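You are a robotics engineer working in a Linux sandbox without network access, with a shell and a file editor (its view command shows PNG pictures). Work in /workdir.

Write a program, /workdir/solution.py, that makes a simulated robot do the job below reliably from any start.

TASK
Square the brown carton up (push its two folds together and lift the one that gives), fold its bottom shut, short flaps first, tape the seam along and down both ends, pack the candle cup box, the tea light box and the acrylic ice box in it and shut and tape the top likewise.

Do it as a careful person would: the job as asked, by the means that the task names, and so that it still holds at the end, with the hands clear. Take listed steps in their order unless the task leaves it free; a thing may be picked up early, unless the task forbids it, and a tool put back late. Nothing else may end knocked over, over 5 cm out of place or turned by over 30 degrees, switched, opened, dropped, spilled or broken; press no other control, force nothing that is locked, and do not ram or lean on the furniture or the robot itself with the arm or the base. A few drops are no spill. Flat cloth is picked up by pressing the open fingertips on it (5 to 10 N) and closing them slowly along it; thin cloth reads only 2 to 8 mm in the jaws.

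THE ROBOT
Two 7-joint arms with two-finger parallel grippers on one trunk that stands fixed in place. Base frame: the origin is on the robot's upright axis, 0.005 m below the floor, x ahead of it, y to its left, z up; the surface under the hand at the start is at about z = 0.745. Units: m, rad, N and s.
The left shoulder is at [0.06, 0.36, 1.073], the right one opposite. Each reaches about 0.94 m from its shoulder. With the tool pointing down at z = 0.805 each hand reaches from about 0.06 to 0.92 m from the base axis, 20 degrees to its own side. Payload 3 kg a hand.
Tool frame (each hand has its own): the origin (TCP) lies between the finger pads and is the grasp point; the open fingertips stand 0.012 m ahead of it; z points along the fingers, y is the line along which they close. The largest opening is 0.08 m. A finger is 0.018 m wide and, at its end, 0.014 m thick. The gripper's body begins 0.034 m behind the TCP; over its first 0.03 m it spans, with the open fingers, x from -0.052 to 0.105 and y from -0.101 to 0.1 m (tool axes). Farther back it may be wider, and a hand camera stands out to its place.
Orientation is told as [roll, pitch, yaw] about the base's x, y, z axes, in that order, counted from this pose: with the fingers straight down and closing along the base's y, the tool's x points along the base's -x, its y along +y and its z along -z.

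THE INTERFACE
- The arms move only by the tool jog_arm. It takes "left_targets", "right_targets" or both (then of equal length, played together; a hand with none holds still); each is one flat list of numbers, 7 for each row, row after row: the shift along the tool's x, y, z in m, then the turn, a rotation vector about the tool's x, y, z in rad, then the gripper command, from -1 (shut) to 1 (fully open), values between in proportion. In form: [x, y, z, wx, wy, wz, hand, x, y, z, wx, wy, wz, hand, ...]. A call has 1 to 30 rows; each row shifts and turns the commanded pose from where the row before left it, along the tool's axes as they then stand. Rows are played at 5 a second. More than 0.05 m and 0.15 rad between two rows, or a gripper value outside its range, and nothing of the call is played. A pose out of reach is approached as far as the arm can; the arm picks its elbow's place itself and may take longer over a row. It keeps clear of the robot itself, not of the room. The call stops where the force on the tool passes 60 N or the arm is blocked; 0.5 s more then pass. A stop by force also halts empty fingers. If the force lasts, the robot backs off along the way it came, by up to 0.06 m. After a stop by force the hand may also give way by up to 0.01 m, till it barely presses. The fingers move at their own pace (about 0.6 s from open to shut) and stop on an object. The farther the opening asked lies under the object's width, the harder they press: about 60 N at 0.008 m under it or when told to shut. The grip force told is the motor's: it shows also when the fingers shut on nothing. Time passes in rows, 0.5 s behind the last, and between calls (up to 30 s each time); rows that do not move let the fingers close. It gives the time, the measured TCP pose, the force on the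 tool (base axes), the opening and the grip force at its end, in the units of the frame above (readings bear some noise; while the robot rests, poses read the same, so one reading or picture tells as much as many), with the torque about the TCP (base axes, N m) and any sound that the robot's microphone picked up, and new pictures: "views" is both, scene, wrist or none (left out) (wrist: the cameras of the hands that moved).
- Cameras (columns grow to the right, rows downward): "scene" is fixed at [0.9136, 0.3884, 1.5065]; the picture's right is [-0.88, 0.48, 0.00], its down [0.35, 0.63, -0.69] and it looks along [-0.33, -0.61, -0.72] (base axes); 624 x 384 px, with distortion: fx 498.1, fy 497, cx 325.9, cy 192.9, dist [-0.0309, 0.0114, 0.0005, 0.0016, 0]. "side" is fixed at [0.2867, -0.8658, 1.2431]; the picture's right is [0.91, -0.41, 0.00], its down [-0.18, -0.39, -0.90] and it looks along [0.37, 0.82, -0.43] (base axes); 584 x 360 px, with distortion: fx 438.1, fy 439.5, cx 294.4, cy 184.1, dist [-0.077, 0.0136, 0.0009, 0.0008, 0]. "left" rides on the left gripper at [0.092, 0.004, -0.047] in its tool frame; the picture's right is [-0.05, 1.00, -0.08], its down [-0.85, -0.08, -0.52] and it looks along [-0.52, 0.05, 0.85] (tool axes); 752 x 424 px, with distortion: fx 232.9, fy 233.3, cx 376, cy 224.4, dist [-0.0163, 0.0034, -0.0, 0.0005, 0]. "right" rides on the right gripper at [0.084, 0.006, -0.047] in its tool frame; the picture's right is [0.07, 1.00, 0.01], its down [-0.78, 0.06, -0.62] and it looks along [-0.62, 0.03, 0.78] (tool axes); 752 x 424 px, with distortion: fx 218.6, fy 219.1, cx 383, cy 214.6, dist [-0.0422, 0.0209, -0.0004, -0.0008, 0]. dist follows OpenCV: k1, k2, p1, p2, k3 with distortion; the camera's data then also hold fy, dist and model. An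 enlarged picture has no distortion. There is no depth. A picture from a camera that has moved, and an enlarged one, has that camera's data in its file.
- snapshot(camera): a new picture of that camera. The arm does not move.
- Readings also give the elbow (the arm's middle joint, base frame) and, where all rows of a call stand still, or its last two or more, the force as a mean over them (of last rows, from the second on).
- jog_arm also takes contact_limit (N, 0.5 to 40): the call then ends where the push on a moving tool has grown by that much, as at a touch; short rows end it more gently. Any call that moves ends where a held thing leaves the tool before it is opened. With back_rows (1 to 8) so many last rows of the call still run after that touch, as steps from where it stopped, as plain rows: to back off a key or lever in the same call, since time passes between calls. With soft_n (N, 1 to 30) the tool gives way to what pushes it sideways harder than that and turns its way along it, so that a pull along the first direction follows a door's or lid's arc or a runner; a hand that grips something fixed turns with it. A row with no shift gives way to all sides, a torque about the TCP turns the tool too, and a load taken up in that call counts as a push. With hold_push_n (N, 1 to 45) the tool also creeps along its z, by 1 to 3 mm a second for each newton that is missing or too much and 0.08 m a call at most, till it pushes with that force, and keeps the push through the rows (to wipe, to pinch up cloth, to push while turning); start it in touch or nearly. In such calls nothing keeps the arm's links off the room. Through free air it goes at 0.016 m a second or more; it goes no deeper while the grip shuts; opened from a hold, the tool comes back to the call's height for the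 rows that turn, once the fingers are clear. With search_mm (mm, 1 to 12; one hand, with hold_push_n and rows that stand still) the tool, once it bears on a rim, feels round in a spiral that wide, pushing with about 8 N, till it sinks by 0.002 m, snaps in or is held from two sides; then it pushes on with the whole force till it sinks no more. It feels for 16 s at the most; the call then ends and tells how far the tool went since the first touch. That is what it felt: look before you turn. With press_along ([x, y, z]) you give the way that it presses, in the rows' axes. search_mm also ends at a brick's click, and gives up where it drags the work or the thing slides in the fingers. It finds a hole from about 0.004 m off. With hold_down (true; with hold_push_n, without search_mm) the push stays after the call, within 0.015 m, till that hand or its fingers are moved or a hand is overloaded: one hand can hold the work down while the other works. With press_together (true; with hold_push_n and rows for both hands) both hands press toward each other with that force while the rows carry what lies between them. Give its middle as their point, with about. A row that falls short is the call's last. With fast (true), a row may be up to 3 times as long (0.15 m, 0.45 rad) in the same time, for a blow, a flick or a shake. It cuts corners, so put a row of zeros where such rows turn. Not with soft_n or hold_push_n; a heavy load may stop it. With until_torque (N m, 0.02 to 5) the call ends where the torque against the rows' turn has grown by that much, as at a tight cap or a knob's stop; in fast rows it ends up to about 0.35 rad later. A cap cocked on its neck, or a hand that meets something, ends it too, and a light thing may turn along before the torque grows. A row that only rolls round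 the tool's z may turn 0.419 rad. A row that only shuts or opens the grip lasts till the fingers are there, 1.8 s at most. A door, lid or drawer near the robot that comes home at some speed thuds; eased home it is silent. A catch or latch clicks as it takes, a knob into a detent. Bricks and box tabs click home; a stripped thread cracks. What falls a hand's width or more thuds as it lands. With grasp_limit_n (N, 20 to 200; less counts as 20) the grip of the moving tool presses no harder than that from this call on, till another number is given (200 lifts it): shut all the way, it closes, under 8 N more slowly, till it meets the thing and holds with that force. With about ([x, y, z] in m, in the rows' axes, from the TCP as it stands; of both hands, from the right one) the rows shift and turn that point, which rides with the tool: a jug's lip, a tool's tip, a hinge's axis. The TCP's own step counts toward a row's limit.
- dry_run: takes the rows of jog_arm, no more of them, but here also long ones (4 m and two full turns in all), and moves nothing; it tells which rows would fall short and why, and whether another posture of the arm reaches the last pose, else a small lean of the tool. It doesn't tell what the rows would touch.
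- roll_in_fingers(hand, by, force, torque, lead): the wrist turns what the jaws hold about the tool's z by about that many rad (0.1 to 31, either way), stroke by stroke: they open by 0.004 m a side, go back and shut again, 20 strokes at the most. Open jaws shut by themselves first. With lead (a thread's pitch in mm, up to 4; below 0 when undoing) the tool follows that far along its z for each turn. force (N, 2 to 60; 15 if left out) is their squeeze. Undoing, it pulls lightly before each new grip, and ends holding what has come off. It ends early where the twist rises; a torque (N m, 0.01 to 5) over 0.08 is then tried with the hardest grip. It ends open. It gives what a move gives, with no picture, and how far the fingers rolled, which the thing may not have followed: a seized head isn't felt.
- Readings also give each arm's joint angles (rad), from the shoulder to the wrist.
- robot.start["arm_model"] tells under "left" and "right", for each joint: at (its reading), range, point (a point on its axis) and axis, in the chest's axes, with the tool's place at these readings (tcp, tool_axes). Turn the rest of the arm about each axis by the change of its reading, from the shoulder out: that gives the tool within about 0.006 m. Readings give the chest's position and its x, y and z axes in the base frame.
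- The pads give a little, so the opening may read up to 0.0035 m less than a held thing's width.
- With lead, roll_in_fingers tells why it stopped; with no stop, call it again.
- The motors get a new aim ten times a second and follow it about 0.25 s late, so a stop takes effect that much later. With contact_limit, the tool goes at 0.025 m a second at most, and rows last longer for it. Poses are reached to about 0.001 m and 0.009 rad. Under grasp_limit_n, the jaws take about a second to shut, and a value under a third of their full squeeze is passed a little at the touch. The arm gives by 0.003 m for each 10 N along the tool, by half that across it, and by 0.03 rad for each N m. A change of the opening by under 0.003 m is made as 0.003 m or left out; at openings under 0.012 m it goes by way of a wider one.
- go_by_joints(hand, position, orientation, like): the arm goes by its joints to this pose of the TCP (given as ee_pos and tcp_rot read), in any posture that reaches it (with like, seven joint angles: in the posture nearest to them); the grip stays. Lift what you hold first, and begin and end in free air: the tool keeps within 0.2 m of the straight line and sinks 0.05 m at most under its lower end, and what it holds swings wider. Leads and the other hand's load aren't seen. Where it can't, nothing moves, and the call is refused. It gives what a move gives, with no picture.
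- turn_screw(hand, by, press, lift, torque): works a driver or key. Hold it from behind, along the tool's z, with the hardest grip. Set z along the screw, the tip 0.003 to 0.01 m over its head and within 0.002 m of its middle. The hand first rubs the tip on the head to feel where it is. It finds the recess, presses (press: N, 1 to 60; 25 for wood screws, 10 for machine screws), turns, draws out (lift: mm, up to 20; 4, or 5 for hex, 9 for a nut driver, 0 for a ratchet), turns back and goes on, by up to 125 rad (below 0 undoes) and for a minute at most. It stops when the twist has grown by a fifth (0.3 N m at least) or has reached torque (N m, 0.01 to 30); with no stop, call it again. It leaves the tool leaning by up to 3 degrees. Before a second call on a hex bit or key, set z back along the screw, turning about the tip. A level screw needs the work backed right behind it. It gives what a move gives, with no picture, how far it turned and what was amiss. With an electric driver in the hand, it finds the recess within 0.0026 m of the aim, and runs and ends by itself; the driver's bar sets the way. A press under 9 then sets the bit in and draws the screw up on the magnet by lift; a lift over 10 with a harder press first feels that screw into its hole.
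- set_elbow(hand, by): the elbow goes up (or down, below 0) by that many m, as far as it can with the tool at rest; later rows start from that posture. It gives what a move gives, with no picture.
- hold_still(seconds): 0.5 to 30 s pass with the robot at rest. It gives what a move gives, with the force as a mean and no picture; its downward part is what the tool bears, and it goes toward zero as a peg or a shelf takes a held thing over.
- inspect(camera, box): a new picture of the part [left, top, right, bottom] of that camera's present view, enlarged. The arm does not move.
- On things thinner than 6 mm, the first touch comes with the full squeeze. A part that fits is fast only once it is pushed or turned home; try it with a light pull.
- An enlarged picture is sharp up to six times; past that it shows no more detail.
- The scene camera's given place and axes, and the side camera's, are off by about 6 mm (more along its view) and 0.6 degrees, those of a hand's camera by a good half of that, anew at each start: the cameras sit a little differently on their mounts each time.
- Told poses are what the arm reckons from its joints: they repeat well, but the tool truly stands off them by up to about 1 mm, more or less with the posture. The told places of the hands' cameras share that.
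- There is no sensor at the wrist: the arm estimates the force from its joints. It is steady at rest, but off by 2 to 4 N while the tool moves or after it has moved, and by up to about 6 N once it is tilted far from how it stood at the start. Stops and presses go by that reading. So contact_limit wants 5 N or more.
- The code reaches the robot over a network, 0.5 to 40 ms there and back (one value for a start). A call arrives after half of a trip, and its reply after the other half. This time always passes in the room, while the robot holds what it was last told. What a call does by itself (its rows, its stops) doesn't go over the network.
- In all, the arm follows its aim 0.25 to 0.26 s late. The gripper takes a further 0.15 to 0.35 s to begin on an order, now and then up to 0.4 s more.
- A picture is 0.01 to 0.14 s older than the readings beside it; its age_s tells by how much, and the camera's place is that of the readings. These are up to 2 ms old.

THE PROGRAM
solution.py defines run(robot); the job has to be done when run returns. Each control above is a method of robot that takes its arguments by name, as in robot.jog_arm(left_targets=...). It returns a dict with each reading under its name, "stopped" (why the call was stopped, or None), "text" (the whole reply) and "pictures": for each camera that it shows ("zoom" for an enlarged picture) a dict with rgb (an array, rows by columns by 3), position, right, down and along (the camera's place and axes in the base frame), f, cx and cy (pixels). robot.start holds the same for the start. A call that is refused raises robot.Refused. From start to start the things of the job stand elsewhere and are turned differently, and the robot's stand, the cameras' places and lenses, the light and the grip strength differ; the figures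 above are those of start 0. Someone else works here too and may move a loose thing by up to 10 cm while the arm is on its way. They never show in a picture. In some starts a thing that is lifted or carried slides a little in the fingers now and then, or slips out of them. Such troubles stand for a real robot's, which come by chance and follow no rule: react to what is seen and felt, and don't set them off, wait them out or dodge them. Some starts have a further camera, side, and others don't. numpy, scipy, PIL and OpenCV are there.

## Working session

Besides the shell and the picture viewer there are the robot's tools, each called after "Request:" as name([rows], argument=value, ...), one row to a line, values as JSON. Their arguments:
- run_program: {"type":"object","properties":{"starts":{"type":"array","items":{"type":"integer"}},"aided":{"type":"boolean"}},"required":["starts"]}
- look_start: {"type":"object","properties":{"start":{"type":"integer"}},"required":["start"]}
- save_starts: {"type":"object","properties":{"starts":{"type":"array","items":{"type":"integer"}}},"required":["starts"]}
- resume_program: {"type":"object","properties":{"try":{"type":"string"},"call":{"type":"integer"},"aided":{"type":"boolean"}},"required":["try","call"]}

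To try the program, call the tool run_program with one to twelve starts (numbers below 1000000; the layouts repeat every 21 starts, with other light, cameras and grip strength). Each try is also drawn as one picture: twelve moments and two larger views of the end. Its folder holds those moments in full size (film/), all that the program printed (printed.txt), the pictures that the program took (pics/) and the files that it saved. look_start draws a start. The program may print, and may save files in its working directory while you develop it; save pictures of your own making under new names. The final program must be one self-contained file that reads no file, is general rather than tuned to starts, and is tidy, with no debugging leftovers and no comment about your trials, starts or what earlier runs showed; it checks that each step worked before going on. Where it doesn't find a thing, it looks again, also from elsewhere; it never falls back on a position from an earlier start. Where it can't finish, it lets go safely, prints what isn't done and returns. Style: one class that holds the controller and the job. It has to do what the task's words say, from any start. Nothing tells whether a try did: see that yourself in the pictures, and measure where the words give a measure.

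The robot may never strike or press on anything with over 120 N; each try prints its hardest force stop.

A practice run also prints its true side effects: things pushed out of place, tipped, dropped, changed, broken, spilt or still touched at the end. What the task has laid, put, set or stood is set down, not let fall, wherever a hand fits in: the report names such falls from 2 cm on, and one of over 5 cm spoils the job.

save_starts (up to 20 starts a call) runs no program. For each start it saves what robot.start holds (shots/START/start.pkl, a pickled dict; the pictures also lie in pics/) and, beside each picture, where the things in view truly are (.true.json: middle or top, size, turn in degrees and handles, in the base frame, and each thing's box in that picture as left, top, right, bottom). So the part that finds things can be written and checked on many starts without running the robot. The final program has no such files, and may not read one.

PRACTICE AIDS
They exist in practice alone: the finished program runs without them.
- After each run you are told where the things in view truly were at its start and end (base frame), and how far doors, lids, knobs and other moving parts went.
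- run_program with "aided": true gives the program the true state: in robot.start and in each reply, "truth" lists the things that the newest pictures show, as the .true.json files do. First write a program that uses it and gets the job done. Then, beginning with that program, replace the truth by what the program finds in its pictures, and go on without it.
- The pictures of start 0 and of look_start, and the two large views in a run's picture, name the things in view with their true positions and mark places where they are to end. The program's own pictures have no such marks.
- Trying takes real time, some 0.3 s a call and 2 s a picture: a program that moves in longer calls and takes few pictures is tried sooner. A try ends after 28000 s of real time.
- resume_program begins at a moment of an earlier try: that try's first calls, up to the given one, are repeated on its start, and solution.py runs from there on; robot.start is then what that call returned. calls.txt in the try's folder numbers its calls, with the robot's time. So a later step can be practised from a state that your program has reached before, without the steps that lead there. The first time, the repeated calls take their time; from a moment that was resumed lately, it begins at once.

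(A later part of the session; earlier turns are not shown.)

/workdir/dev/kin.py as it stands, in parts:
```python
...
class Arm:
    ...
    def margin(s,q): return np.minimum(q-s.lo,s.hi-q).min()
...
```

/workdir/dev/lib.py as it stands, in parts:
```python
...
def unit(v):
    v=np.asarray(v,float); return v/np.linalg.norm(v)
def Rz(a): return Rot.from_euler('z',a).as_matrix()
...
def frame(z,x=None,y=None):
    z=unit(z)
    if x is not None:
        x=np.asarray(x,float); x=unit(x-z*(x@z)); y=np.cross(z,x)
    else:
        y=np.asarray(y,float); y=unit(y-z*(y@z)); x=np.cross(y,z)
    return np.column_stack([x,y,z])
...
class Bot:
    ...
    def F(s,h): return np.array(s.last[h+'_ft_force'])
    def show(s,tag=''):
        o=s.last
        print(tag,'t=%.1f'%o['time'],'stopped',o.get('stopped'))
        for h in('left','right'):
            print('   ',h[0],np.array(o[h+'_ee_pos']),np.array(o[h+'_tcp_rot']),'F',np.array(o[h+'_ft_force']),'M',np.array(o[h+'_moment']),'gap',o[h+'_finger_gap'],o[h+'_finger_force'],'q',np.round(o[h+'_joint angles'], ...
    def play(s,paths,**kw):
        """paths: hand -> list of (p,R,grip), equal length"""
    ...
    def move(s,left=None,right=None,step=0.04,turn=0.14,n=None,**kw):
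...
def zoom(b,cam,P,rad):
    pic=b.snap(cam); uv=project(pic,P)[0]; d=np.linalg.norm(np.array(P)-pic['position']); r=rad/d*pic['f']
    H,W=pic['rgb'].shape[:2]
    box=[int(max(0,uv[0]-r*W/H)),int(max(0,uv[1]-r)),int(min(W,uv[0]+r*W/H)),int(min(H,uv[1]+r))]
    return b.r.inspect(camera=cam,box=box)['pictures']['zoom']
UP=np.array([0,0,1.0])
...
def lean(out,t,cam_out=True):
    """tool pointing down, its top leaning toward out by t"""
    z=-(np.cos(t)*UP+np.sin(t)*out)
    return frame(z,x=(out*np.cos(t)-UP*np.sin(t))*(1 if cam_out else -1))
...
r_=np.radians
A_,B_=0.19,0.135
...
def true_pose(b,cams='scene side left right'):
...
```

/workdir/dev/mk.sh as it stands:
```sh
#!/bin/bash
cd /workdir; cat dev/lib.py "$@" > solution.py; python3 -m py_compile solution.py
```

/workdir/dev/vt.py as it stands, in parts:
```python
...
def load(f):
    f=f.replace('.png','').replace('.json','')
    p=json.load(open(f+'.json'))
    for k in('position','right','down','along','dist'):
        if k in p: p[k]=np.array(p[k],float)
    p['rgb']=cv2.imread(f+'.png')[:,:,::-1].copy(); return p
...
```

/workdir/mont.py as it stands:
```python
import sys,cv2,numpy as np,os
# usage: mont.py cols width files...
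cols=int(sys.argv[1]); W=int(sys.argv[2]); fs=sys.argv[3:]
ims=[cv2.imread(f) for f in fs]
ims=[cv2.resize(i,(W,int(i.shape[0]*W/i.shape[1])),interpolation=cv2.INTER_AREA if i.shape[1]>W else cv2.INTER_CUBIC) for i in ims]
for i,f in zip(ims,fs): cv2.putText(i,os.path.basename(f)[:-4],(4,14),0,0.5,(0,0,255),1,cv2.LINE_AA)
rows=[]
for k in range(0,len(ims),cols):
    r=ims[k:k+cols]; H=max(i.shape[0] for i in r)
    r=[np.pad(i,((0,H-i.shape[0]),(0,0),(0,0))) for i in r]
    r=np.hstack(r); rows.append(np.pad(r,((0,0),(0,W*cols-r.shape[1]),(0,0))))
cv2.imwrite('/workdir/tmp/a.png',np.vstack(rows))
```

Request:
resume_program(try="020_start0", call=32, aided=true)

```text
start 0: the program ran to its end; ended at 47 s after 20 calls; force stops 0; side effects: none; picture: runs/022_start0/film.png
truly, at the start (base frame, m): brown carton middle [0.578, -0.151, 0.747], turned -114.0 degrees; candle cup box middle [0.765, 0.006, 0.766], turned -137.0 degrees; brown carton inside top [0.537, -0.133, 0.816], turned -114.0 degrees; tea light box middle [0.529, 0.085, 0.764], turned 107.0 degrees; acrylic ice box middle [0.431, 0.057, 0.765], turned -87.0 degrees; brown carton back top flap middle [0.601, -0.309, 0.755], turned to 0.0 degrees (shut 90.0, open 0.0); brown carton right top flap middle [0.587, -0.333, 0.749], turned to -0.0 degrees (shut 90.0, open 0.0); brown carton back wall middle [0.523, -0.275, 0.755], turned to 178.0 degrees (shut 90.0, open 0.0); brown carton right wall middle [0.512, -0.3, 0.749], turned to 2.0 degrees (shut 90.0, open 0.0); red tape gun middle [0.661, -0.464, 0.774], turned 61.0 degrees; brown carton front top flap middle [0.655, -0.185, 0.747], turned to 0.0 degrees (shut 90.0, open 0.0); brown carton left top flap middle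 [0.663, -0.158, 0.753], turned to 0.0 degrees (shut 90.0, open 0.0); brown carton back bottom flap middle [0.445, -0.241, 0.755], turned to 0.0 degrees (shut 90.0, open 0.0); brown carton left wall middle [0.589, -0.126, 0.753], turned to 2.0 degrees (shut 90.0, open 0.0); brown carton right bottom flap middle [0.438, -0.267, 0.749], turned to -0.0 degrees (shut 90.0, open 0.0); brown carton front bottom flap middle [0.5, -0.117, 0.747], turned to 0.0 degrees (shut 90.0, open 0.0)
truly, at the end (base frame, m): brown carton middle [0.37, -0.069, 0.864], turned -109.0 degrees; candle cup box middle [0.765, 0.006, 0.766], turned -137.0 degrees; brown carton inside top [0.436, -0.092, 0.909], turned -109.0 degrees; tea light box middle [0.529, 0.085, 0.764], turned 107.0 degrees; acrylic ice box middle [0.403, 0.075, 0.765], turned -115.0 degrees; brown carton back bottom flap middle [0.418, -0.197, 0.949], turned to 0.4 degrees (shut 90.0, open 0.0); brown carton right bottom flap middle [0.361, -0.224, 0.945], turned to -1.4 degrees (shut 90.0, open 0.0); brown carton back wall middle [0.419, -0.198, 0.864], turned to 141.7 degrees (shut 90.0, open 0.0); brown carton front bottom flap middle [0.37, -0.069, 0.949], turned to 0.2 degrees (shut 90.0, open 0.0); brown carton right wall middle [0.362, -0.224, 0.864], turned to 38.3 degrees (shut 90.0, open 0.0); brown carton left bottom flap middle [0.427, -0.043, 0.945], turned to 0.1 degrees (shut 90.0, open 0.0); brown carton left wall middle [0.427, -0.043, 0.864], turned to 38.3 degrees (shut 90.0, open 0.0); brown carton back top flap middle [0.418, -0.197, 0.779], turned to 1.2 degrees (shut 90.0, open 0.0); brown carton right top flap middle [0.361, -0.224, 0.783], turned to -0.9 degrees (shut 90.0, open 0.0); brown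 carton front top flap middle [0.371, -0.069, 0.779], turned to 1.2 degrees (shut 90.0, open 0.0); brown carton left top flap middle [0.428, -0.043, 0.783], turned to -1.1 degrees (shut 90.0, open 0.0)
truly, parts that move: brown carton back top flap turns from 90 (shut) to 0 (open) degrees: 0 at the start, 0 to 12.2 on the way, 1.2 at the end; brown carton right top flap turns from 90 (shut) to 0 (open) degrees: -0 at the start, -7.4 to 0.1 on the way, -0.9 at the end; brown carton back wall turns from 90 (shut) to 0 (open) degrees: 178 at the start, 85.6 to 178 on the way, 141.7 at the end; brown carton right wall turns from 90 (shut) to 0 (open) degrees: 2 at the start, 2 to 94.4 on the way, 38.3 at the end; brown carton front top flap turns from 90 (shut) to 0 (open) degrees: 0 at the start, 0 to 2.6 on the way, 1.2 at the end; brown carton left top flap turns from 90 (shut) to 0 (open) degrees: 0 at the start, -1.4 to 0.1 on the way, -1.1 at the end; brown carton back bottom flap turns from 90 (shut) to 0 (open) degrees: 0 at the start, -7.1 to 11 on the way, 0.4 at the end; brown carton left wall turns from 90 (shut) to 0 (open) degrees: 2 at the start, 2 to 94.4 on the way, 38.3 at the end
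   th 38.2  mid [ 0.551 -0.201  0.79 ] yaw -114 T [ 0.91 -0.41  0.  ] err 0.001
pinched t=40.2 stopped None
    l [0.4505 0.3006 1.0492] [ 0.    -0.002 -0.005] F [-0.1  1.3  0.6] M [ 0.01 -0.03 -0.04] gap 0.08 0.1 q [-0.73 -0.65  0.82  2.56  0.52  1.12 -0.27]
    r [ 0.4466 -0.2115  0.8716] [-0.789  0.002  1.143] F [ 0.3 -0.4  1.3] M [ 0.06  0.19 -0.1 ] gap 0.0038 60.2 q [-1.08 -0.75  1.97  2.87  0.57 -0.2  -0.66]
   th 37.7 bb=-7 ft=3 mid [ 0.575 -0.208  0.801] yaw -113 T [ 0.92 -0.39 -0.11] err 0.001
up t=42.4 stopped None
    l [0.4506 0.3005 1.0492] [ 0.    -0.002 -0.005] F [0.1 1.7 1. ] M [-0.12 -0.07  0.06] gap 0.08 0.0 q [-0.73 -0.65  0.82  2.56  0.52  1.12 -0.27]
    r [ 0.4468 -0.2114  0.9941] [0.269 0.009 1.148] F [ 0.3 -1.3 -0.8] M [-0.03  0.02 -0.01] gap 0.0022 60.2 q [-0.66 -0.3   0.94  2.44  0.44  1.16 -1.16]
   th 33.1 bb=-2 ft=1 lt=-1 mid [ 0.413 -0.133  0.875] yaw -115 T [-0.15  0.09 -0.99] err 0.001
down t=43.6 stopped None
    l [0.4501 0.3005 1.0493] [ 0.    -0.002 -0.005] F [-0.9  0.9 -0.1] M [ 0.01 -0.19 -0.06] gap 0.08 0.0 q [-0.73 -0.65  0.82  2.56  0.52  1.12 -0.27]
    r [ 0.4522 -0.2129  0.9848] [0.072 0.004 1.143] F [ 4.2 -7.4 37. ] M [-0.26  0.04  0.23] gap 0.0022 59.9 q [-0.64 -0.41  0.98  2.54  0.47  0.96 -1.16]
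   th 37.2 bb=11 rb=-6 bt=12 ft=1 lt=-1 rt=-7 mid [ 0.425 -0.142  0.866] yaw -114 T [-0.19  0.09 -0.98] err 0.002
   th 38.3 rb=-1 bt=1 ft=1 lt=-1 rt=-1 mid [ 0.394 -0.133  0.864] yaw -109 T [ 0. -0. -1.] err 0.001
```

```bash
cd /workdir && cat > dev/e7.py <<'EOF'
def run(robot):
    b=Bot(robot)
    b.move(right=(b.cmd['right'][0]+UP*0.03+[0,-0.08,0],))
    mid,C,th0,fl=true_pose(b,'scene side')
    S0=unit([C[0,0],C[1,0],0])
    def hands(mid,S,th,lam,up=0.0,g=None):
        N=np.cross(S,-UP); w=S*np.cos(th)+N*np.sin(th); m=S*np.sin(th)-N*np.cos(th); out={}
        for h,sg in(('left',-1),('right',1)):
            d=UP*np.cos(lam)+sg*m*np.sin(lam)
            out[h]=(mid+sg*S*A_/2+sg*m*0.00175+UP*(0.046+up)+d*0.05,frame(-d,x=-w),g)
        return out
    lam=r_(10)
    b.move(**hands(mid,S0,th0,lam,0.06,0.0)); b.move(**hands(mid,S0,th0,lam),step=0.02)
    b.move(**hands(mid,S0,th0,lam,0,-1.0),n=2); b.show('pinched'); true_pose(b,'scene side')
    lam=r_(25); b.move(**hands(mid,S0,th0,lam,0.05),step=0.02)
    mid=np.array([0.5,-0.1,mid[2]]); S=unit([0,-1,0]); b.move(**hands(mid,S,th0,lam,0.05),step=0.02)
    last=np.degrees(th0)
    def to(t):
        nonlocal last
        n=int(abs(t-last)/5)+1; P=[hands(mid,S,r_(a),lam,0.05,-1.0) for a in np.linspace(last,t,n+1)[1:]]; P+=P[-1:]*3; last=t
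        o=b.play({h:[p[h] for p in P] for h in('left','right')})
        print(t,'L',b.F('left'),np.array(o['left_moment']),'R',b.F('right'),np.array(o['right_moment']),o['left_finger_gap'],o['right_finger_gap']); true_pose(b,'scene side')
        return not(o['stopped'] or b.short)
    for t in(40,90,115,135,155,168):
        if not to(t): return
    to(90); lam=r_(12)
    b.move(**hands(mid,S,r_(90),lam,0.002),step=0.01); b.move(**hands(mid,S,r_(90),lam,0.002,0.0),n=2); true_pose(b,'scene side')
    b.move(**hands(mid,S,r_(90),r_(20),0.08,0.0)); true_pose(b,'scene side')
EOF
dev/mk.sh dev/e7.py; tail -1 runs/022_start0/calls.txt
```

```text
52 47.5 s snapshot
```

Request:
resume_program(try="022_start0", call=52, aided=true)

```text
start 0: the program ran to its end; ended at 80 s after 38 calls; force stops 0; side effects: none; picture: runs/023_start0/film.png
truly, at the start (base frame, m): brown carton middle [0.578, -0.151, 0.747], turned -114.0 degrees; candle cup box middle [0.765, 0.006, 0.766], turned -137.0 degrees; brown carton inside top [0.537, -0.133, 0.816], turned -114.0 degrees; tea light box middle [0.529, 0.085, 0.764], turned 107.0 degrees; acrylic ice box middle [0.431, 0.057, 0.765], turned -87.0 degrees; brown carton back top flap middle [0.601, -0.309, 0.755], turned to 0.0 degrees (shut 90.0, open 0.0); brown carton right top flap middle [0.587, -0.333, 0.749], turned to -0.0 degrees (shut 90.0, open 0.0); brown carton back wall middle [0.523, -0.275, 0.755], turned to 178.0 degrees (shut 90.0, open 0.0); brown carton right wall middle [0.512, -0.3, 0.749], turned to 2.0 degrees (shut 90.0, open 0.0); red tape gun middle [0.661, -0.464, 0.774], turned 61.0 degrees; brown carton front top flap middle [0.655, -0.185, 0.747], turned to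 0.0 degrees (shut 90.0, open 0.0); brown carton left top flap middle [0.663, -0.158, 0.753], turned to 0.0 degrees (shut 90.0, open 0.0); brown carton back bottom flap middle [0.445, -0.241, 0.755], turned to 0.0 degrees (shut 90.0, open 0.0); brown carton left wall middle [0.589, -0.126, 0.753], turned to 2.0 degrees (shut 90.0, open 0.0); brown carton right bottom flap middle [0.438, -0.267, 0.749], turned to -0.0 degrees (shut 90.0, open 0.0); brown carton front bottom flap middle [0.5, -0.117, 0.747], turned to 0.0 degrees (shut 90.0, open 0.0)
truly, at the end (base frame, m): brown carton middle [0.428, -0.102, 0.864], turned -90.0 degrees; candle cup box middle [0.765, 0.006, 0.766], turned -137.0 degrees; brown carton inside top [0.498, -0.102, 0.909], turned -90.0 degrees; tea light box middle [0.529, 0.085, 0.764], turned 107.0 degrees; acrylic ice box middle [0.403, 0.075, 0.765], turned -115.0 degrees; brown carton left bottom flap middle [0.498, 0.001, 0.944], turned to -11.7 degrees (shut 90.0, open 0.0); brown carton right bottom flap middle [0.497, -0.206, 0.945], turned to -11.2 degrees (shut 90.0, open 0.0); brown carton back bottom flap middle [0.567, -0.104, 0.949], turned to 0.3 degrees (shut 90.0, open 0.0); brown carton front bottom flap middle [0.428, -0.102, 0.949], turned to 0.1 degrees (shut 90.0, open 0.0); brown carton left wall middle [0.498, -0.006, 0.864], turned to 89.4 degrees (shut 90.0, open 0.0); brown carton right wall middle [0.497, -0.199, 0.864], turned to 89.4 degrees (shut 90.0, open 0.0); brown carton back wall middle [0.567, -0.104, 0.864], turned to 90.6 degrees (shut 90.0, open 0.0); brown carton left top flap middle [0.498, -0.005, 0.783], turned to -1.1 degrees (shut 90.0, open 0.0); brown carton right top flap middle [0.497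, -0.2, 0.783], turned to -0.9 degrees (shut 90.0, open 0.0); brown carton back top flap middle [0.566, -0.104, 0.779], turned to 1.3 degrees (shut 90.0, open 0.0); brown carton front top flap middle [0.429, -0.102, 0.779], turned to 1.2 degrees (shut 90.0, open 0.0)
truly, parts that move: brown carton back top flap turns from 90 (shut) to 0 (open) degrees: 0 at the start, 0 to 12.2 on the way, 1.3 at the end; brown carton right top flap turns from 90 (shut) to 0 (open) degrees: -0 at the start, -7.4 to 0.1 on the way, -0.9 at the end; brown carton back wall turns from 90 (shut) to 0 (open) degrees: 178 at the start, 45 to 178 on the way, 90.6 at the end; brown carton right wall turns from 90 (shut) to 0 (open) degrees: 2 at the start, 2 to 135 on the way, 89.4 at the end; brown carton front top flap turns from 90 (shut) to 0 (open) degrees: 0 at the start, 0 to 2.6 on the way, 1.2 at the end; brown carton left top flap turns from 90 (shut) to 0 (open) degrees: 0 at the start, -1.4 to 0.1 on the way, -1.1 at the end; brown carton back bottom flap turns from 90 (shut) to 0 (open) degrees: 0 at the start, -7.1 to 11 on the way, 0.3 at the end; brown carton left wall turns from 90 (shut) to 0 (open) degrees: 2 at the start, 2 to 135 on the way, 89.4 at the end
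   th 38.3 rb=-1 bt=1 ft=1 lt=-1 rt=-1 mid [ 0.394 -0.133  0.864] yaw -109 T [ 0. -0. -1.] err 0.001
pinched t=55.3 stopped None
    l [ 0.4359 -0.0391  0.9586] [-0.166  0.    -1.235] F [0.9 1.8 0.9] M [ 0.41 -0.25 -0.09] gap 0.0032 59.9 q [-0.31  0.4   1.13  2.13 -0.26  0.92 -0.26]
    r [ 0.3536 -0.2271  0.9585] [ 0.169 -0.001 -1.234] F [-1.3 -1.4  0.8] M [-0.29  0.33 -0.08] gap 0.0032 60.0 q [-0.57 -1.26  1.18  2.92  1.24  1.23  0.84]
   th 40.2 lb=-12 rb=-6 bt=1 ft=1 lt=-1 rt=-1 mid [ 0.398 -0.134  0.867] yaw -111 T [ 0.05  0.01 -1.  ] err 0.001
SHORT ['right hand out of reach, approached as far as the arm can: row 3 (row 3: joint 2, 4 at its end (1 is at the shoulder); short by 0.006 m and 0.035 rad)']
40 L [-1.4  0.7  1. ] [ 0.27 -0.46 -0.33] R [ 0.5  0.6 -0.6] [-0.21  0.49  0.11] 0.0032 0.0032
   th 42.2 lb=-26 rb=-22 bt=1 ft=1 lt=-1 rt=-1 mid [ 0.504 -0.1    0.916] yaw -92 T [ 0.03  0.02 -1.  ] err 0.001
90 L [-2.  -5.2 -0.8] [ 0.12 -0.37 -0.36] R [0.9 6.  0.7] [-0.11  0.21  0.02] 0.0032 0.0032
   th 90.7 lb=-26 rb=-25 bt=1 ft=1 lt=-1 rt=-1 mid [ 0.502 -0.098  0.918] yaw -91 T [ 0.01  0.01 -1.  ] err 0.002
115 L [-0.7 -7.4 -1.6] [ 0.07 -0.38 -0.3 ] R [0.4 6.8 1.1] [-0.11  0.13  0.01] 0.0032 0.0032
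   th 115.1 lb=-26 rb=-24 bt=1 ft=1 lt=-1 rt=-1 mid [ 0.501 -0.098  0.918] yaw -91 T [ 0.    0.02 -1.  ] err 0.001
135 L [-1.9 -8.  -1. ] [ 0.35 -0.29 -0.44] R [-0.4  7.   1.6] [-0.05 -0.01 -0.12] 0.0032 0.0032
   th 134.5 lb=-26 rb=-24 bt=1 ft=1 lt=-1 rt=-1 mid [ 0.5   -0.098  0.918] yaw -90 T [-0.01  0.01 -1.  ] err 0.001
155 L [-13.8  -0.6  -1.2] [-0.01  0.84 -1.63] R [12.8  0.3  0.9] [ 0.12 -1.11 -1.45] 0.0061 0.0058
   th 135.0 lb=-22 rb=-22 bt=1 ft=1 lt=-1 rt=-1 mid [ 0.502 -0.101  0.918] yaw -84 T [ 0.02 -0.   -1.  ] err 0.001
168 L [-18.4   5.8  -1. ] [ 0.12  1.04 -1.89] R [18.1 -7.   0.7] [ 0.16 -1.31 -1.91] 0.009 0.009
   th 135.0 lb=-18 rb=-20 bt=1 ft=1 lt=-1 rt=-1 mid [ 0.503 -0.101  0.917] yaw -81 T [ 0.03 -0.01 -1.  ] err 0.001
90 L [-1.1 -2.4 -0.5] [ 0.15 -0.94  0.02] R [1.  3.1 1.2] [-0.1   0.75  0.13] 0.0032 0.0032
   th 90.9 lb=-26 rb=-24 bt=1 ft=1 lt=-1 rt=-1 mid [ 0.501 -0.098  0.919] yaw -91 T [-0.    0.02 -1.  ] err 0.001
   th 89.4 lb=-12 rb=-11 bt=1 ft=1 lt=-1 rt=-1 mid [ 0.498 -0.103  0.864] yaw -90 T [-0. -0. -1.] err 0.001
   th 89.4 lb=-12 rb=-11 bt=1 ft=1 lt=-1 rt=-1 mid [ 0.498 -0.103  0.864] yaw -90 T [-0. -0. -1.] err 0.001
```

```bash
cd /workdir && cat > dev/e8.py <<'EOF'
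def run(robot):
    b=Bot(robot)
    mid,C,th0,fl=true_pose(b,'scene side')
    S=unit([C[0,0],C[1,0],0]); N=np.cross(S,-UP)
    tipo=np.array([0.0065,0,0.012]); tipi=np.array([-0.009,0,0.0095])
    def push(out,half,hz,ang,r,lam,g=0.3):
        """pose whose fingertip touches the flap, folded by ang, at r from its hinge"""
        R=lean(out,r_(lam)); a=r_(ang); d=UP*np.cos(a)-out*np.sin(a); n=out*np.cos(a)+UP*np.sin(a)
        pts=[R@np.array(p) for p in([0.0065,0,0.012],[-0.0065,0,0.012],[0.009,0,0.0095],[-0.009,0,0.0095])]
        c=R@np.array([0,0,0.012]); k=min((p-c)@n for p in pts)
        return (mid+out*half+UP*hz+d*r+n*(0.0035-k)-c,R,g)
    def both(*a): return dict(left=push(-S,A_/2,0.046,*a),right=push(S,A_/2,0.046,*a))
    P=both(-35,0.05,35)
    b.move(**{h:(v[0]+UP*0.06,v[1],v[2]) for h,v in P.items()}); b.move(**P)
    for a in[(0,0.05,40),(30,0.04,50),(60,0.024,57),(90,0.02,57),(105,0.019,57),(122,0.018,55)]:
        b.move(**both(*a),step=0.008); b.move(left=(None,),n=3); print(a,b.F('left'),b.F('right')); true_pose(b,'scene side')
    b.move(**both(90,0.02,57),step=0.004);b.move(**both(60,0.02,57),step=0.004); true_pose(b,'scene side')
    b.move(left=(b.cmd['left'][0]+UP*0.1-S*0.05,),right=(b.cmd['right'][0]+UP*0.1+S*0.05,)); true_pose(b,'scene side')
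EOF
dev/mk.sh dev/e8.py; tail -1 runs/023_start0/calls.txt
```

```text
90 79.8 s snapshot
```

Request:
resume_program(try="023_start0", call=90, aided=true)

```text
start 0: the program ran to its end; ended at 100 s after 35 calls; force stops 0; side effects: none; picture: runs/024_start0/film.png
truly, at the start (base frame, m): brown carton middle [0.578, -0.151, 0.747], turned -114.0 degrees; candle cup box middle [0.765, 0.006, 0.766], turned -137.0 degrees; brown carton inside top [0.537, -0.133, 0.816], turned -114.0 degrees; tea light box middle [0.529, 0.085, 0.764], turned 107.0 degrees; acrylic ice box middle [0.431, 0.057, 0.765], turned -87.0 degrees; brown carton back top flap middle [0.601, -0.309, 0.755], turned to 0.0 degrees (shut 90.0, open 0.0); brown carton right top flap middle [0.587, -0.333, 0.749], turned to -0.0 degrees (shut 90.0, open 0.0); brown carton back wall middle [0.523, -0.275, 0.755], turned to 178.0 degrees (shut 90.0, open 0.0); brown carton right wall middle [0.512, -0.3, 0.749], turned to 2.0 degrees (shut 90.0, open 0.0); red tape gun middle [0.661, -0.464, 0.774], turned 61.0 degrees; brown carton front top flap middle [0.655, -0.185, 0.747], turned to 0.0 degrees (shut 90.0, open 0.0); brown carton left top flap middle [0.663, -0.158, 0.753], turned to 0.0 degrees (shut 90.0, open 0.0); brown carton back bottom flap middle [0.445, -0.241, 0.755], turned to 0.0 degrees (shut 90.0, open 0.0); brown carton left wall middle [0.589, -0.126, 0.753], turned to 2.0 degrees (shut 90.0, open 0.0); brown carton right bottom flap middle [0.438, -0.267, 0.749], turned to -0.0 degrees (shut 90.0, open 0.0); brown carton front bottom flap middle [0.5, -0.117, 0.747], turned to 0.0 degrees (shut 90.0, open 0.0)
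truly, at the end (base frame, m): brown carton middle [0.427, -0.101, 0.864], turned -89.0 degrees; candle cup box middle [0.765, 0.006, 0.766], turned -137.0 degrees; brown carton inside top [0.497, -0.1, 0.909], turned -89.0 degrees; tea light box middle [0.529, 0.085, 0.764], turned 107.0 degrees; acrylic ice box middle [0.403, 0.075, 0.765], turned -115.0 degrees; brown carton left bottom flap middle [0.495, -0.034, 0.929], turned to 57.5 degrees (shut 90.0, open 0.0); brown carton right bottom flap middle [0.498, -0.17, 0.929], turned to 57.2 degrees (shut 90.0, open 0.0); brown carton left wall middle [0.495, -0.005, 0.864], turned to 88.6 degrees (shut 90.0, open 0.0); brown carton right wall middle [0.498, -0.199, 0.864], turned to 88.6 degrees (shut 90.0, open 0.0); brown carton back bottom flap middle [0.566, -0.102, 0.949], turned to 0.3 degrees (shut 90.0, open 0.0); brown carton front bottom flap middle [0.427, -0.101, 0.949], turned to 0.1 degrees (shut 90.0, open 0.0); brown carton back wall middle [0.566, -0.102, 0.864], turned to 91.4 degrees (shut 90.0, open 0.0); brown carton left top flap middle [0.495, -0.004, 0.783], turned to -1.1 degrees (shut 90.0, open 0.0); brown carton right top flap middle [0.498, -0.199, 0.783], turned to -0.9 degrees (shut 90.0, open 0.0); brown carton back top flap middle [0.566, -0.102, 0.779], turned to 0.7 degrees (shut 90.0, open 0.0); brown carton front top flap middle [0.428, -0.101, 0.779], turned to 1.5 degrees (shut 90.0, open 0.0)
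truly, parts that move: brown carton back top flap turns from 90 (shut) to 0 (open) degrees: 0 at the start, 0 to 1.3 on the way, 0.7 at the end; brown carton right top flap turns from 90 (shut) to 0 (open) degrees: -0 at the start, -0.9 to -0 on the way, -0.9 at the end; brown carton back wall turns from 90 (shut) to 0 (open) degrees: 178 at the start, 45 to 178 on the way, 91.4 at the end; brown carton right wall turns from 90 (shut) to 0 (open) degrees: 2 at the start, 2 to 135 on the way, 88.6 at the end; brown carton front top flap turns from 90 (shut) to 0 (open) degrees: 0 at the start, 0 to 1.5 on the way, 1.5 at the end; brown carton left top flap turns from 90 (shut) to 0 (open) degrees: 0 at the start, -1.1 to 0 on the way, -1.1 at the end; brown carton back bottom flap turns from 90 (shut) to 0 (open) degrees: 0 at the start, 0 to 0.4 on the way, 0.3 at the end; brown carton left wall turns from 90 (shut) to 0 (open) degrees: 2 at the start, 2 to 135 on the way, 88.6 at the end
   th 89.4 lb=-12 rb=-11 bt=1 ft=1 lt=-1 rt=-1 mid [ 0.498 -0.103  0.864] yaw -90 T [-0. -0. -1.] err 0.001
(0, 0.05, 40) [ 0.5  1.  -0.1] [-0.4 -0.8  0.1]
   th 89.2 lb=2 rb=1 bt=1 ft=1 lt=-1 rt=-1 mid [ 0.498 -0.102  0.864] yaw -89 T [-0. -0. -1.] err 0.001
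(30, 0.04, 50) [2.4 3.5 2.2] [ 0.5 -3.8  1.4]
   th 88.8 lb=30 rb=28 bt=1 ft=1 lt=-1 rt=-1 mid [ 0.498 -0.102  0.864] yaw -89 T [-0.  0. -1.] err 0.001
(60, 0.024, 57) [ 1.4 -2.6 12.2] [ 0.1  1.1 15.4]
   th 88.8 lb=55 rb=50 bt=1 ft=1 lt=-1 rt=-1 mid [ 0.498 -0.102  0.864] yaw -89 T [-0. -0. -1.] err 0.001
(90, 0.02, 57) [0.8 0.  7.6] [ 0.1 -0.8  9.8]
   th 88.7 lb=85 rb=82 bt=1 ft=2 lt=-1 rt=-1 mid [ 0.497 -0.102  0.864] yaw -89 T [ 0.  0. -1.] err 0.001
(105, 0.019, 57) [-0.2 -1.6  7.9] [0.1 1.3 8.3]
   th 88.7 lb=96 rb=96 bt=1 ft=2 lt=-1 rt=-1 mid [ 0.497 -0.102  0.864] yaw -89 T [ 0. -0. -1.] err 0.001
(122, 0.018, 55) [ 0.  -2.4  6.6] [0.1 2.4 7.6]
   th 88.7 lb=109 rb=108 bt=1 ft=2 lt=-1 rt=-1 mid [ 0.497 -0.102  0.864] yaw -89 T [-0.  0. -1.] err 0.001
   th 88.6 lb=67 rb=64 ft=2 lt=-1 rt=-1 mid [ 0.497 -0.102  0.864] yaw -89 T [ 0.  0. -1.] err 0.001
   th 88.6 lb=58 rb=57 ft=2 lt=-1 rt=-1 mid [ 0.497 -0.102  0.864] yaw -89 T [ 0.  0. -1.] err 0.001
```

```bash
cd /workdir && cat >> dev/lib.py <<'EOF'
def push_pose(mid,out,half,hz,ang,r,lam,g=0.3,side=0.0):
    """pose whose fingertip touches the flap, folded by ang, at r from its hinge"""
    R=lean(out,r_(lam)); a=r_(ang); d=UP*np.cos(a)-out*np.sin(a); n=out*np.cos(a)+UP*np.sin(a)
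    pts=[R@np.array(p) for p in([0.0065,0,0.012],[-0.0065,0,0.012],[0.009,0,0.0095],[-0.009,0,0.0095])]
    p=min(pts,key=lambda p:p@n)
    return (mid+out*half+UP*hz+d*r+n*0.0035-p+np.cross(UP,out)*side,R,g)
EOF
cat > dev/e9.py <<'EOF'
def run(robot):
    b=Bot(robot)
    mid,C,th0,fl=true_pose(b,'scene side')
    S=unit([C[0,0],C[1,0],0]); N=np.cross(S,-UP)
    zoom(b,'scene',mid+UP*0.07,0.11); zoom(b,'side',mid+UP*0.07,0.11)
    def both(*a): return dict(left=push_pose(mid,N,B_/2,0.0503,*a),right=push_pose(mid,-N,B_/2,0.0503,*a))
    P=both(-25,0.055,20)
    b.move(left=(mid+N*0.1-S*0.15+UP*0.22,P['left'][1]),right=(mid-N*0.1+S*0.15+UP*0.22,P['right'][1]))
    b.move(**{h:(v[0]+UP*0.06,v[1],v[2]) for h,v in P.items()}); b.move(**P); b.show()
    for a in[(0,0.055,22),(12,0.055,25),(25,0.05,28),(45,0.045,30),(70,0.04,30),(90,0.035,30)]:
        o=b.move(**both(*a),step=0.008); b.move(left=(None,),n=3); print(a,b.F('left'),b.F('right')); true_pose(b,'scene side')
        if o['stopped'] or abs(b.F('left')[0])>12: break
    zoom(b,'side',mid+UP*0.07,0.11)
    b.move(left=(b.cmd['left'][0]+UP*0.1+N*0.05,),right=(b.cmd['right'][0]+UP*0.1-N*0.05,),step=0.01); true_pose(b,'scene side')
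EOF
dev/mk.sh dev/e9.py; tail -1 runs/024_start0/calls.txt
```

```text
125 100.4 s snapshot
```

Request:
resume_program(try="024_start0", call=125, aided=true)

```text
start 0: the program ran to its end; ended at 114 s after 22 calls; force stops 0; side effects: none; picture: runs/025_start0/film.png
truly, at the start (base frame, m): brown carton middle [0.578, -0.151, 0.747], turned -114.0 degrees; candle cup box middle [0.765, 0.006, 0.766], turned -137.0 degrees; brown carton inside top [0.537, -0.133, 0.816], turned -114.0 degrees; tea light box middle [0.529, 0.085, 0.764], turned 107.0 degrees; acrylic ice box middle [0.431, 0.057, 0.765], turned -87.0 degrees; brown carton back top flap middle [0.601, -0.309, 0.755], turned to 0.0 degrees (shut 90.0, open 0.0); brown carton right top flap middle [0.587, -0.333, 0.749], turned to -0.0 degrees (shut 90.0, open 0.0); brown carton back wall middle [0.523, -0.275, 0.755], turned to 178.0 degrees (shut 90.0, open 0.0); brown carton right wall middle [0.512, -0.3, 0.749], turned to 2.0 degrees (shut 90.0, open 0.0); red tape gun middle [0.661, -0.464, 0.774], turned 61.0 degrees; brown carton front top flap middle [0.655, -0.185, 0.747], turned to 0.0 degrees (shut 90.0, open 0.0); brown carton left top flap middle [0.663, -0.158, 0.753], turned to 0.0 degrees (shut 90.0, open 0.0); brown carton back bottom flap middle [0.445, -0.241, 0.755], turned to 0.0 degrees (shut 90.0, open 0.0); brown carton left wall middle [0.589, -0.126, 0.753], turned to 2.0 degrees (shut 90.0, open 0.0); brown carton right bottom flap middle [0.438, -0.267, 0.749], turned to -0.0 degrees (shut 90.0, open 0.0); brown carton front bottom flap middle [0.5, -0.117, 0.747], turned to 0.0 degrees (shut 90.0, open 0.0)
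truly, at the end (base frame, m): brown carton middle [0.428, -0.105, 0.864], turned -89.0 degrees; candle cup box middle [0.765, 0.006, 0.766], turned -137.0 degrees; brown carton inside top [0.497, -0.103, 0.909], turned -89.0 degrees; tea light box middle [0.529, 0.085, 0.764], turned 107.0 degrees; acrylic ice box middle [0.403, 0.075, 0.765], turned -115.0 degrees; brown carton back bottom flap middle [0.566, -0.102, 0.949], turned to 1.1 degrees (shut 90.0, open 0.0); brown carton front bottom flap middle [0.428, -0.105, 0.949], turned to 1.3 degrees (shut 90.0, open 0.0); brown carton left bottom flap middle [0.496, -0.036, 0.929], turned to 57.5 degrees (shut 90.0, open 0.0); brown carton right bottom flap middle [0.498, -0.171, 0.929], turned to 57.1 degrees (shut 90.0, open 0.0); brown carton back wall middle [0.566, -0.102, 0.864], turned to 90.1 degrees (shut 90.0, open 0.0); brown carton left wall middle [0.495, -0.007, 0.864], turned to 89.9 degrees (shut 90.0, open 0.0); brown carton right wall middle [0.499, -0.2, 0.864], turned to 89.9 degrees (shut 90.0, open 0.0); brown carton back top flap middle [0.565, -0.102, 0.779], turned to 1.3 degrees (shut 90.0, open 0.0); brown carton front top flap middle [0.428, -0.105, 0.779], turned to 1.2 degrees (shut 90.0, open 0.0); brown carton left top flap middle [0.495, -0.006, 0.783], turned to -1.1 degrees (shut 90.0, open 0.0); brown carton right top flap middle [0.498, -0.201, 0.783], turned to -0.9 degrees (shut 90.0, open 0.0)
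truly, parts that move: brown carton back top flap turns from 90 (shut) to 0 (open) degrees: 0 at the start, 0 to 1.6 on the way, 1.3 at the end; brown carton right top flap turns from 90 (shut) to 0 (open) degrees: -0 at the start, -0.9 to -0 on the way, -0.9 at the end; brown carton back wall turns from 90 (shut) to 0 (open) degrees: 178 at the start, 90.1 to 178 on the way, 90.1 at the end; brown carton right wall turns from 90 (shut) to 0 (open) degrees: 2 at the start, 2 to 89.9 on the way, 89.9 at the end; brown carton front top flap turns from 90 (shut) to 0 (open) degrees: 0 at the start, 0 to 1.5 on the way, 1.2 at the end; brown carton left top flap turns from 90 (shut) to 0 (open) degrees: 0 at the start, -1.1 to 0 on the way, -1.1 at the end; brown carton back bottom flap turns from 90 (shut) to 0 (open) degrees: 0 at the start, 0 to 5.5 on the way, 1.1 at the end; brown carton left wall turns from 90 (shut) to 0 (open) degrees: 2 at the start, 2 to 89.9 on the way, 89.9 at the end
   th 88.6 lb=58 rb=57 ft=2 lt=-1 rt=-1 mid [ 0.497 -0.102  0.864] yaw -89 T [ 0.  0. -1.] err 0.001
 t=107.3 stopped None
    l [ 0.6027 -0.1     0.9687] [ 0.004 -0.349 -3.126] F [-0.8  0.1  0.9] M [ 0.16 -0.19 -0.03] gap 0.0522 0.0 q [ 0.19  1.01  0.86  1.02 -0.43  1.59 -2.24]
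    r [ 0.3906 -0.1035  0.9677] [ 0.002 -0.354  0.014] F [0.6 0.5 0.8] M [-0.07  0.2   0.02] gap 0.0522 0.1 q [-0.58 -1.41  1.39  2.68  1.4   1.15 -0.16]
(0, 0.055, 22) [ 0.7 -1.3  1.5] [-1.7  1.3  0.1]
   th 88.6 lb=58 rb=57 ft=2 lt=-1 rt=-1 mid [ 0.497 -0.102  0.864] yaw -89 T [-0.  0. -1.] err 0.001
(12, 0.055, 25) [19.3 -0.1  2.2] [-20.4  -0.8   2.1]
   th 89.9 bb=6 fb=6 lb=58 rb=57 bt=2 ft=1 lt=-1 rt=-1 mid [ 0.499 -0.103  0.864] yaw -89 T [ 0.  0. -1.] err 0.001
SHORT ['left hand out of reach, approached as far as the arm can: row 9 (row 9: the arm is stretched; short by 0.008 m and 0.0 rad)']
   th 89.9 bb=1 fb=1 lb=58 rb=57 bt=1 ft=1 lt=-1 rt=-1 mid [ 0.497 -0.103  0.864] yaw -89 T [-0. -0. -1.] err 0.001
```

```bash
cd /workdir && ls runs/025_start0/pics | grep zoom | grep png; python3 mont.py 2 620 $(ls runs/025_start0/pics/*zoom*.png | head -2)
```

```text
151_zoom.png
153_zoom.png
167_zoom.png
```

View /workdir/tmp/a.png

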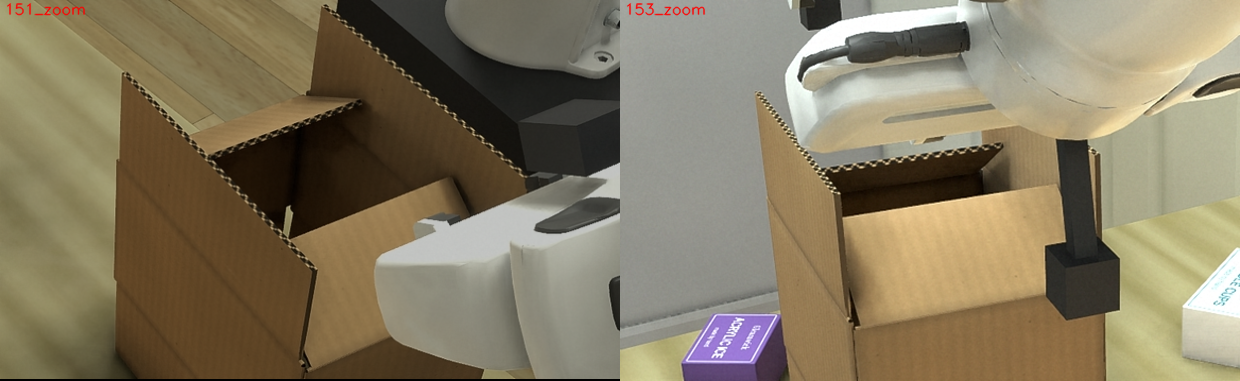

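```bash
cd /workdir && cat > dev/ikt.py <<'EOF'
import sys,pickle; sys.path.insert(0,'dev')
from lib import *; from kin import *
s=pickle.load(open('shots/0/start.pkl','rb'))
ARM={'left':Arm(s,'left'),'right':Arm(s,'right')}
def track(h,poses,q=None,verbose=True):
    A=ARM[h]; q=A.q0 if q is None else q; p0,R0,_,_=A.fk(q); worst=9; Q=[]
    for p,R in poses:
        w=Rot.from_matrix(R0.T@R).as_rotvec(); n=int(max(np.linalg.norm(p-p0)/0.04,np.linalg.norm(w)/0.15))+1
        for k in range(1,n+1):
            q,e=A.ik(p0+(p-p0)*k/n,R0@Rot.from_rotvec(w*k/n).as_matrix(),q,it=14)
            worst=min(worst,A.margin(q) if e<2e-3 else -e)
        p0,R0=p,R; Q.append(q)
    return worst,Q
EOF
python3 - <<'EOF'
import sys; sys.path.insert(0,'/workdir/dev')
from ikt import *
for h in('left','right'):
  for psi in(-150,-114,-90,-75,-60,-45,-20,0):
    S=Rz(r_(psi))@[1,0,0]; T=np.cross(UP,S); out=''
    for sg in(1,-1):
        z=T*np.cos(r_(40))-UP*np.sin(r_(40)); p=np.array([0.58,-0.12,0.83])-T*0.1
        R=frame(z,x=S*sg); w,Q=track(h,[(p+UP*0.1,frame(-UP,x=S*sg)),(p,R)])
        out+=' | %5.2f %s'%(w,np.round(Q[-1],1))
    print(h[0],psi,out)
EOF
```

```text
l -150  |  0.01 [-0.2  1.   0.9  2.3  0.1 -0.6  0.6] |  0.00 [-0.   0.8  0.6  2.3 -0.2 -0.6 -2.1]
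l -114  | -0.02 [ 1.3  0.7 -0.4  2.3  0.5 -0.6  1.7] |  0.49 [ 1.   0.5 -0.2  2.1 -2.4  0.3  1.2]
l -90  | -0.02 [ 2.2  1.4 -1.1  2.   1.2  0.3  2.1] |  0.83 [ 1.2  0.6 -0.2  2.  -1.5  0.6  0.8]
l -75  | -0.13 [ 2.2  1.7 -1.4  1.9  1.2  0.8  2.1] |  0.84 [ 1.1  0.7 -0.1  1.8 -1.2  0.8  0.7]
l -60  | -0.25 [ 2.1  1.7 -1.6  1.6  1.1  1.1  2.1] |  0.85 [ 1.1  0.8 -0.1  1.6 -1.   1.1  0.7]
l -45  | -0.37 [ 1.9  1.7 -1.7  1.3  1.1  1.4  2.1] |  0.72 [ 1.1  1.  -0.1  1.2 -0.8  1.3  0.7]
l -20  | -0.50 [ 1.3  1.7 -1.9  0.4  1.   1.9  2.1] | -0.06 [ 1.2  1.3 -0.5  0.7 -0.1  1.7  0.6]
l 0  | -0.14 [ 1.1  1.3 -0.3  0.6 -0.1  1.8 -2.3] | -0.14 [ 1.1  1.3 -0.4  0.6 -0.1  1.8  0.9]
r -150  |  0.82 [ 0.8  0.6  0.   1.9 -0.9  1.2  0.9] | -0.29 [ 2.1  1.7 -1.5  1.9  1.1  1.2  2.1]
r -114  |  0.61 [ 0.7  0.4  0.   2.4 -1.6  0.8  1. ] | -0.13 [ 2.3  1.6 -1.2  2.4  1.4  0.5  2.1]
r -90  |  0.45 [ 0.5  0.3  0.1  2.5 -2.3  0.6  1.2] | -0.25 [ 1.5  0.7 -0.6  2.7  0.6 -0.6  2.1]
r -75  |  0.11 [ 0.2  0.3  0.3  2.5 -2.8  0.6  1.3] | -0.21 [ 1.1  0.6 -0.5  2.8  0.2 -0.6  2. ]
r -60  | -0.24 [-0.2  0.6  0.6  2.8  0.  -0.6 -2. ] | -0.24 [-0.3  0.7  0.7  2.8  0.  -0.6  1.1]
r -45  | -0.14 [ 1.5  0.5 -1.1  2.6  2.4  0.9 -3.6] |  0.42 [ 0.1  0.3  0.2  2.5  2.4  0.5 -1.3]
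r -20  | -0.08 [-1.1  1.   1.2  2.5  0.7 -0.  -3.6] |  0.58 [-0.2  0.4  0.3  2.4  1.6  0.6 -1.1]
r 0  | -0.15 [ 1.   0.8 -1.   2.2  1.7  1.5  2.1] |  0.75 [-0.3  0.5  0.4  2.2  1.1  0.8 -0.9]
```

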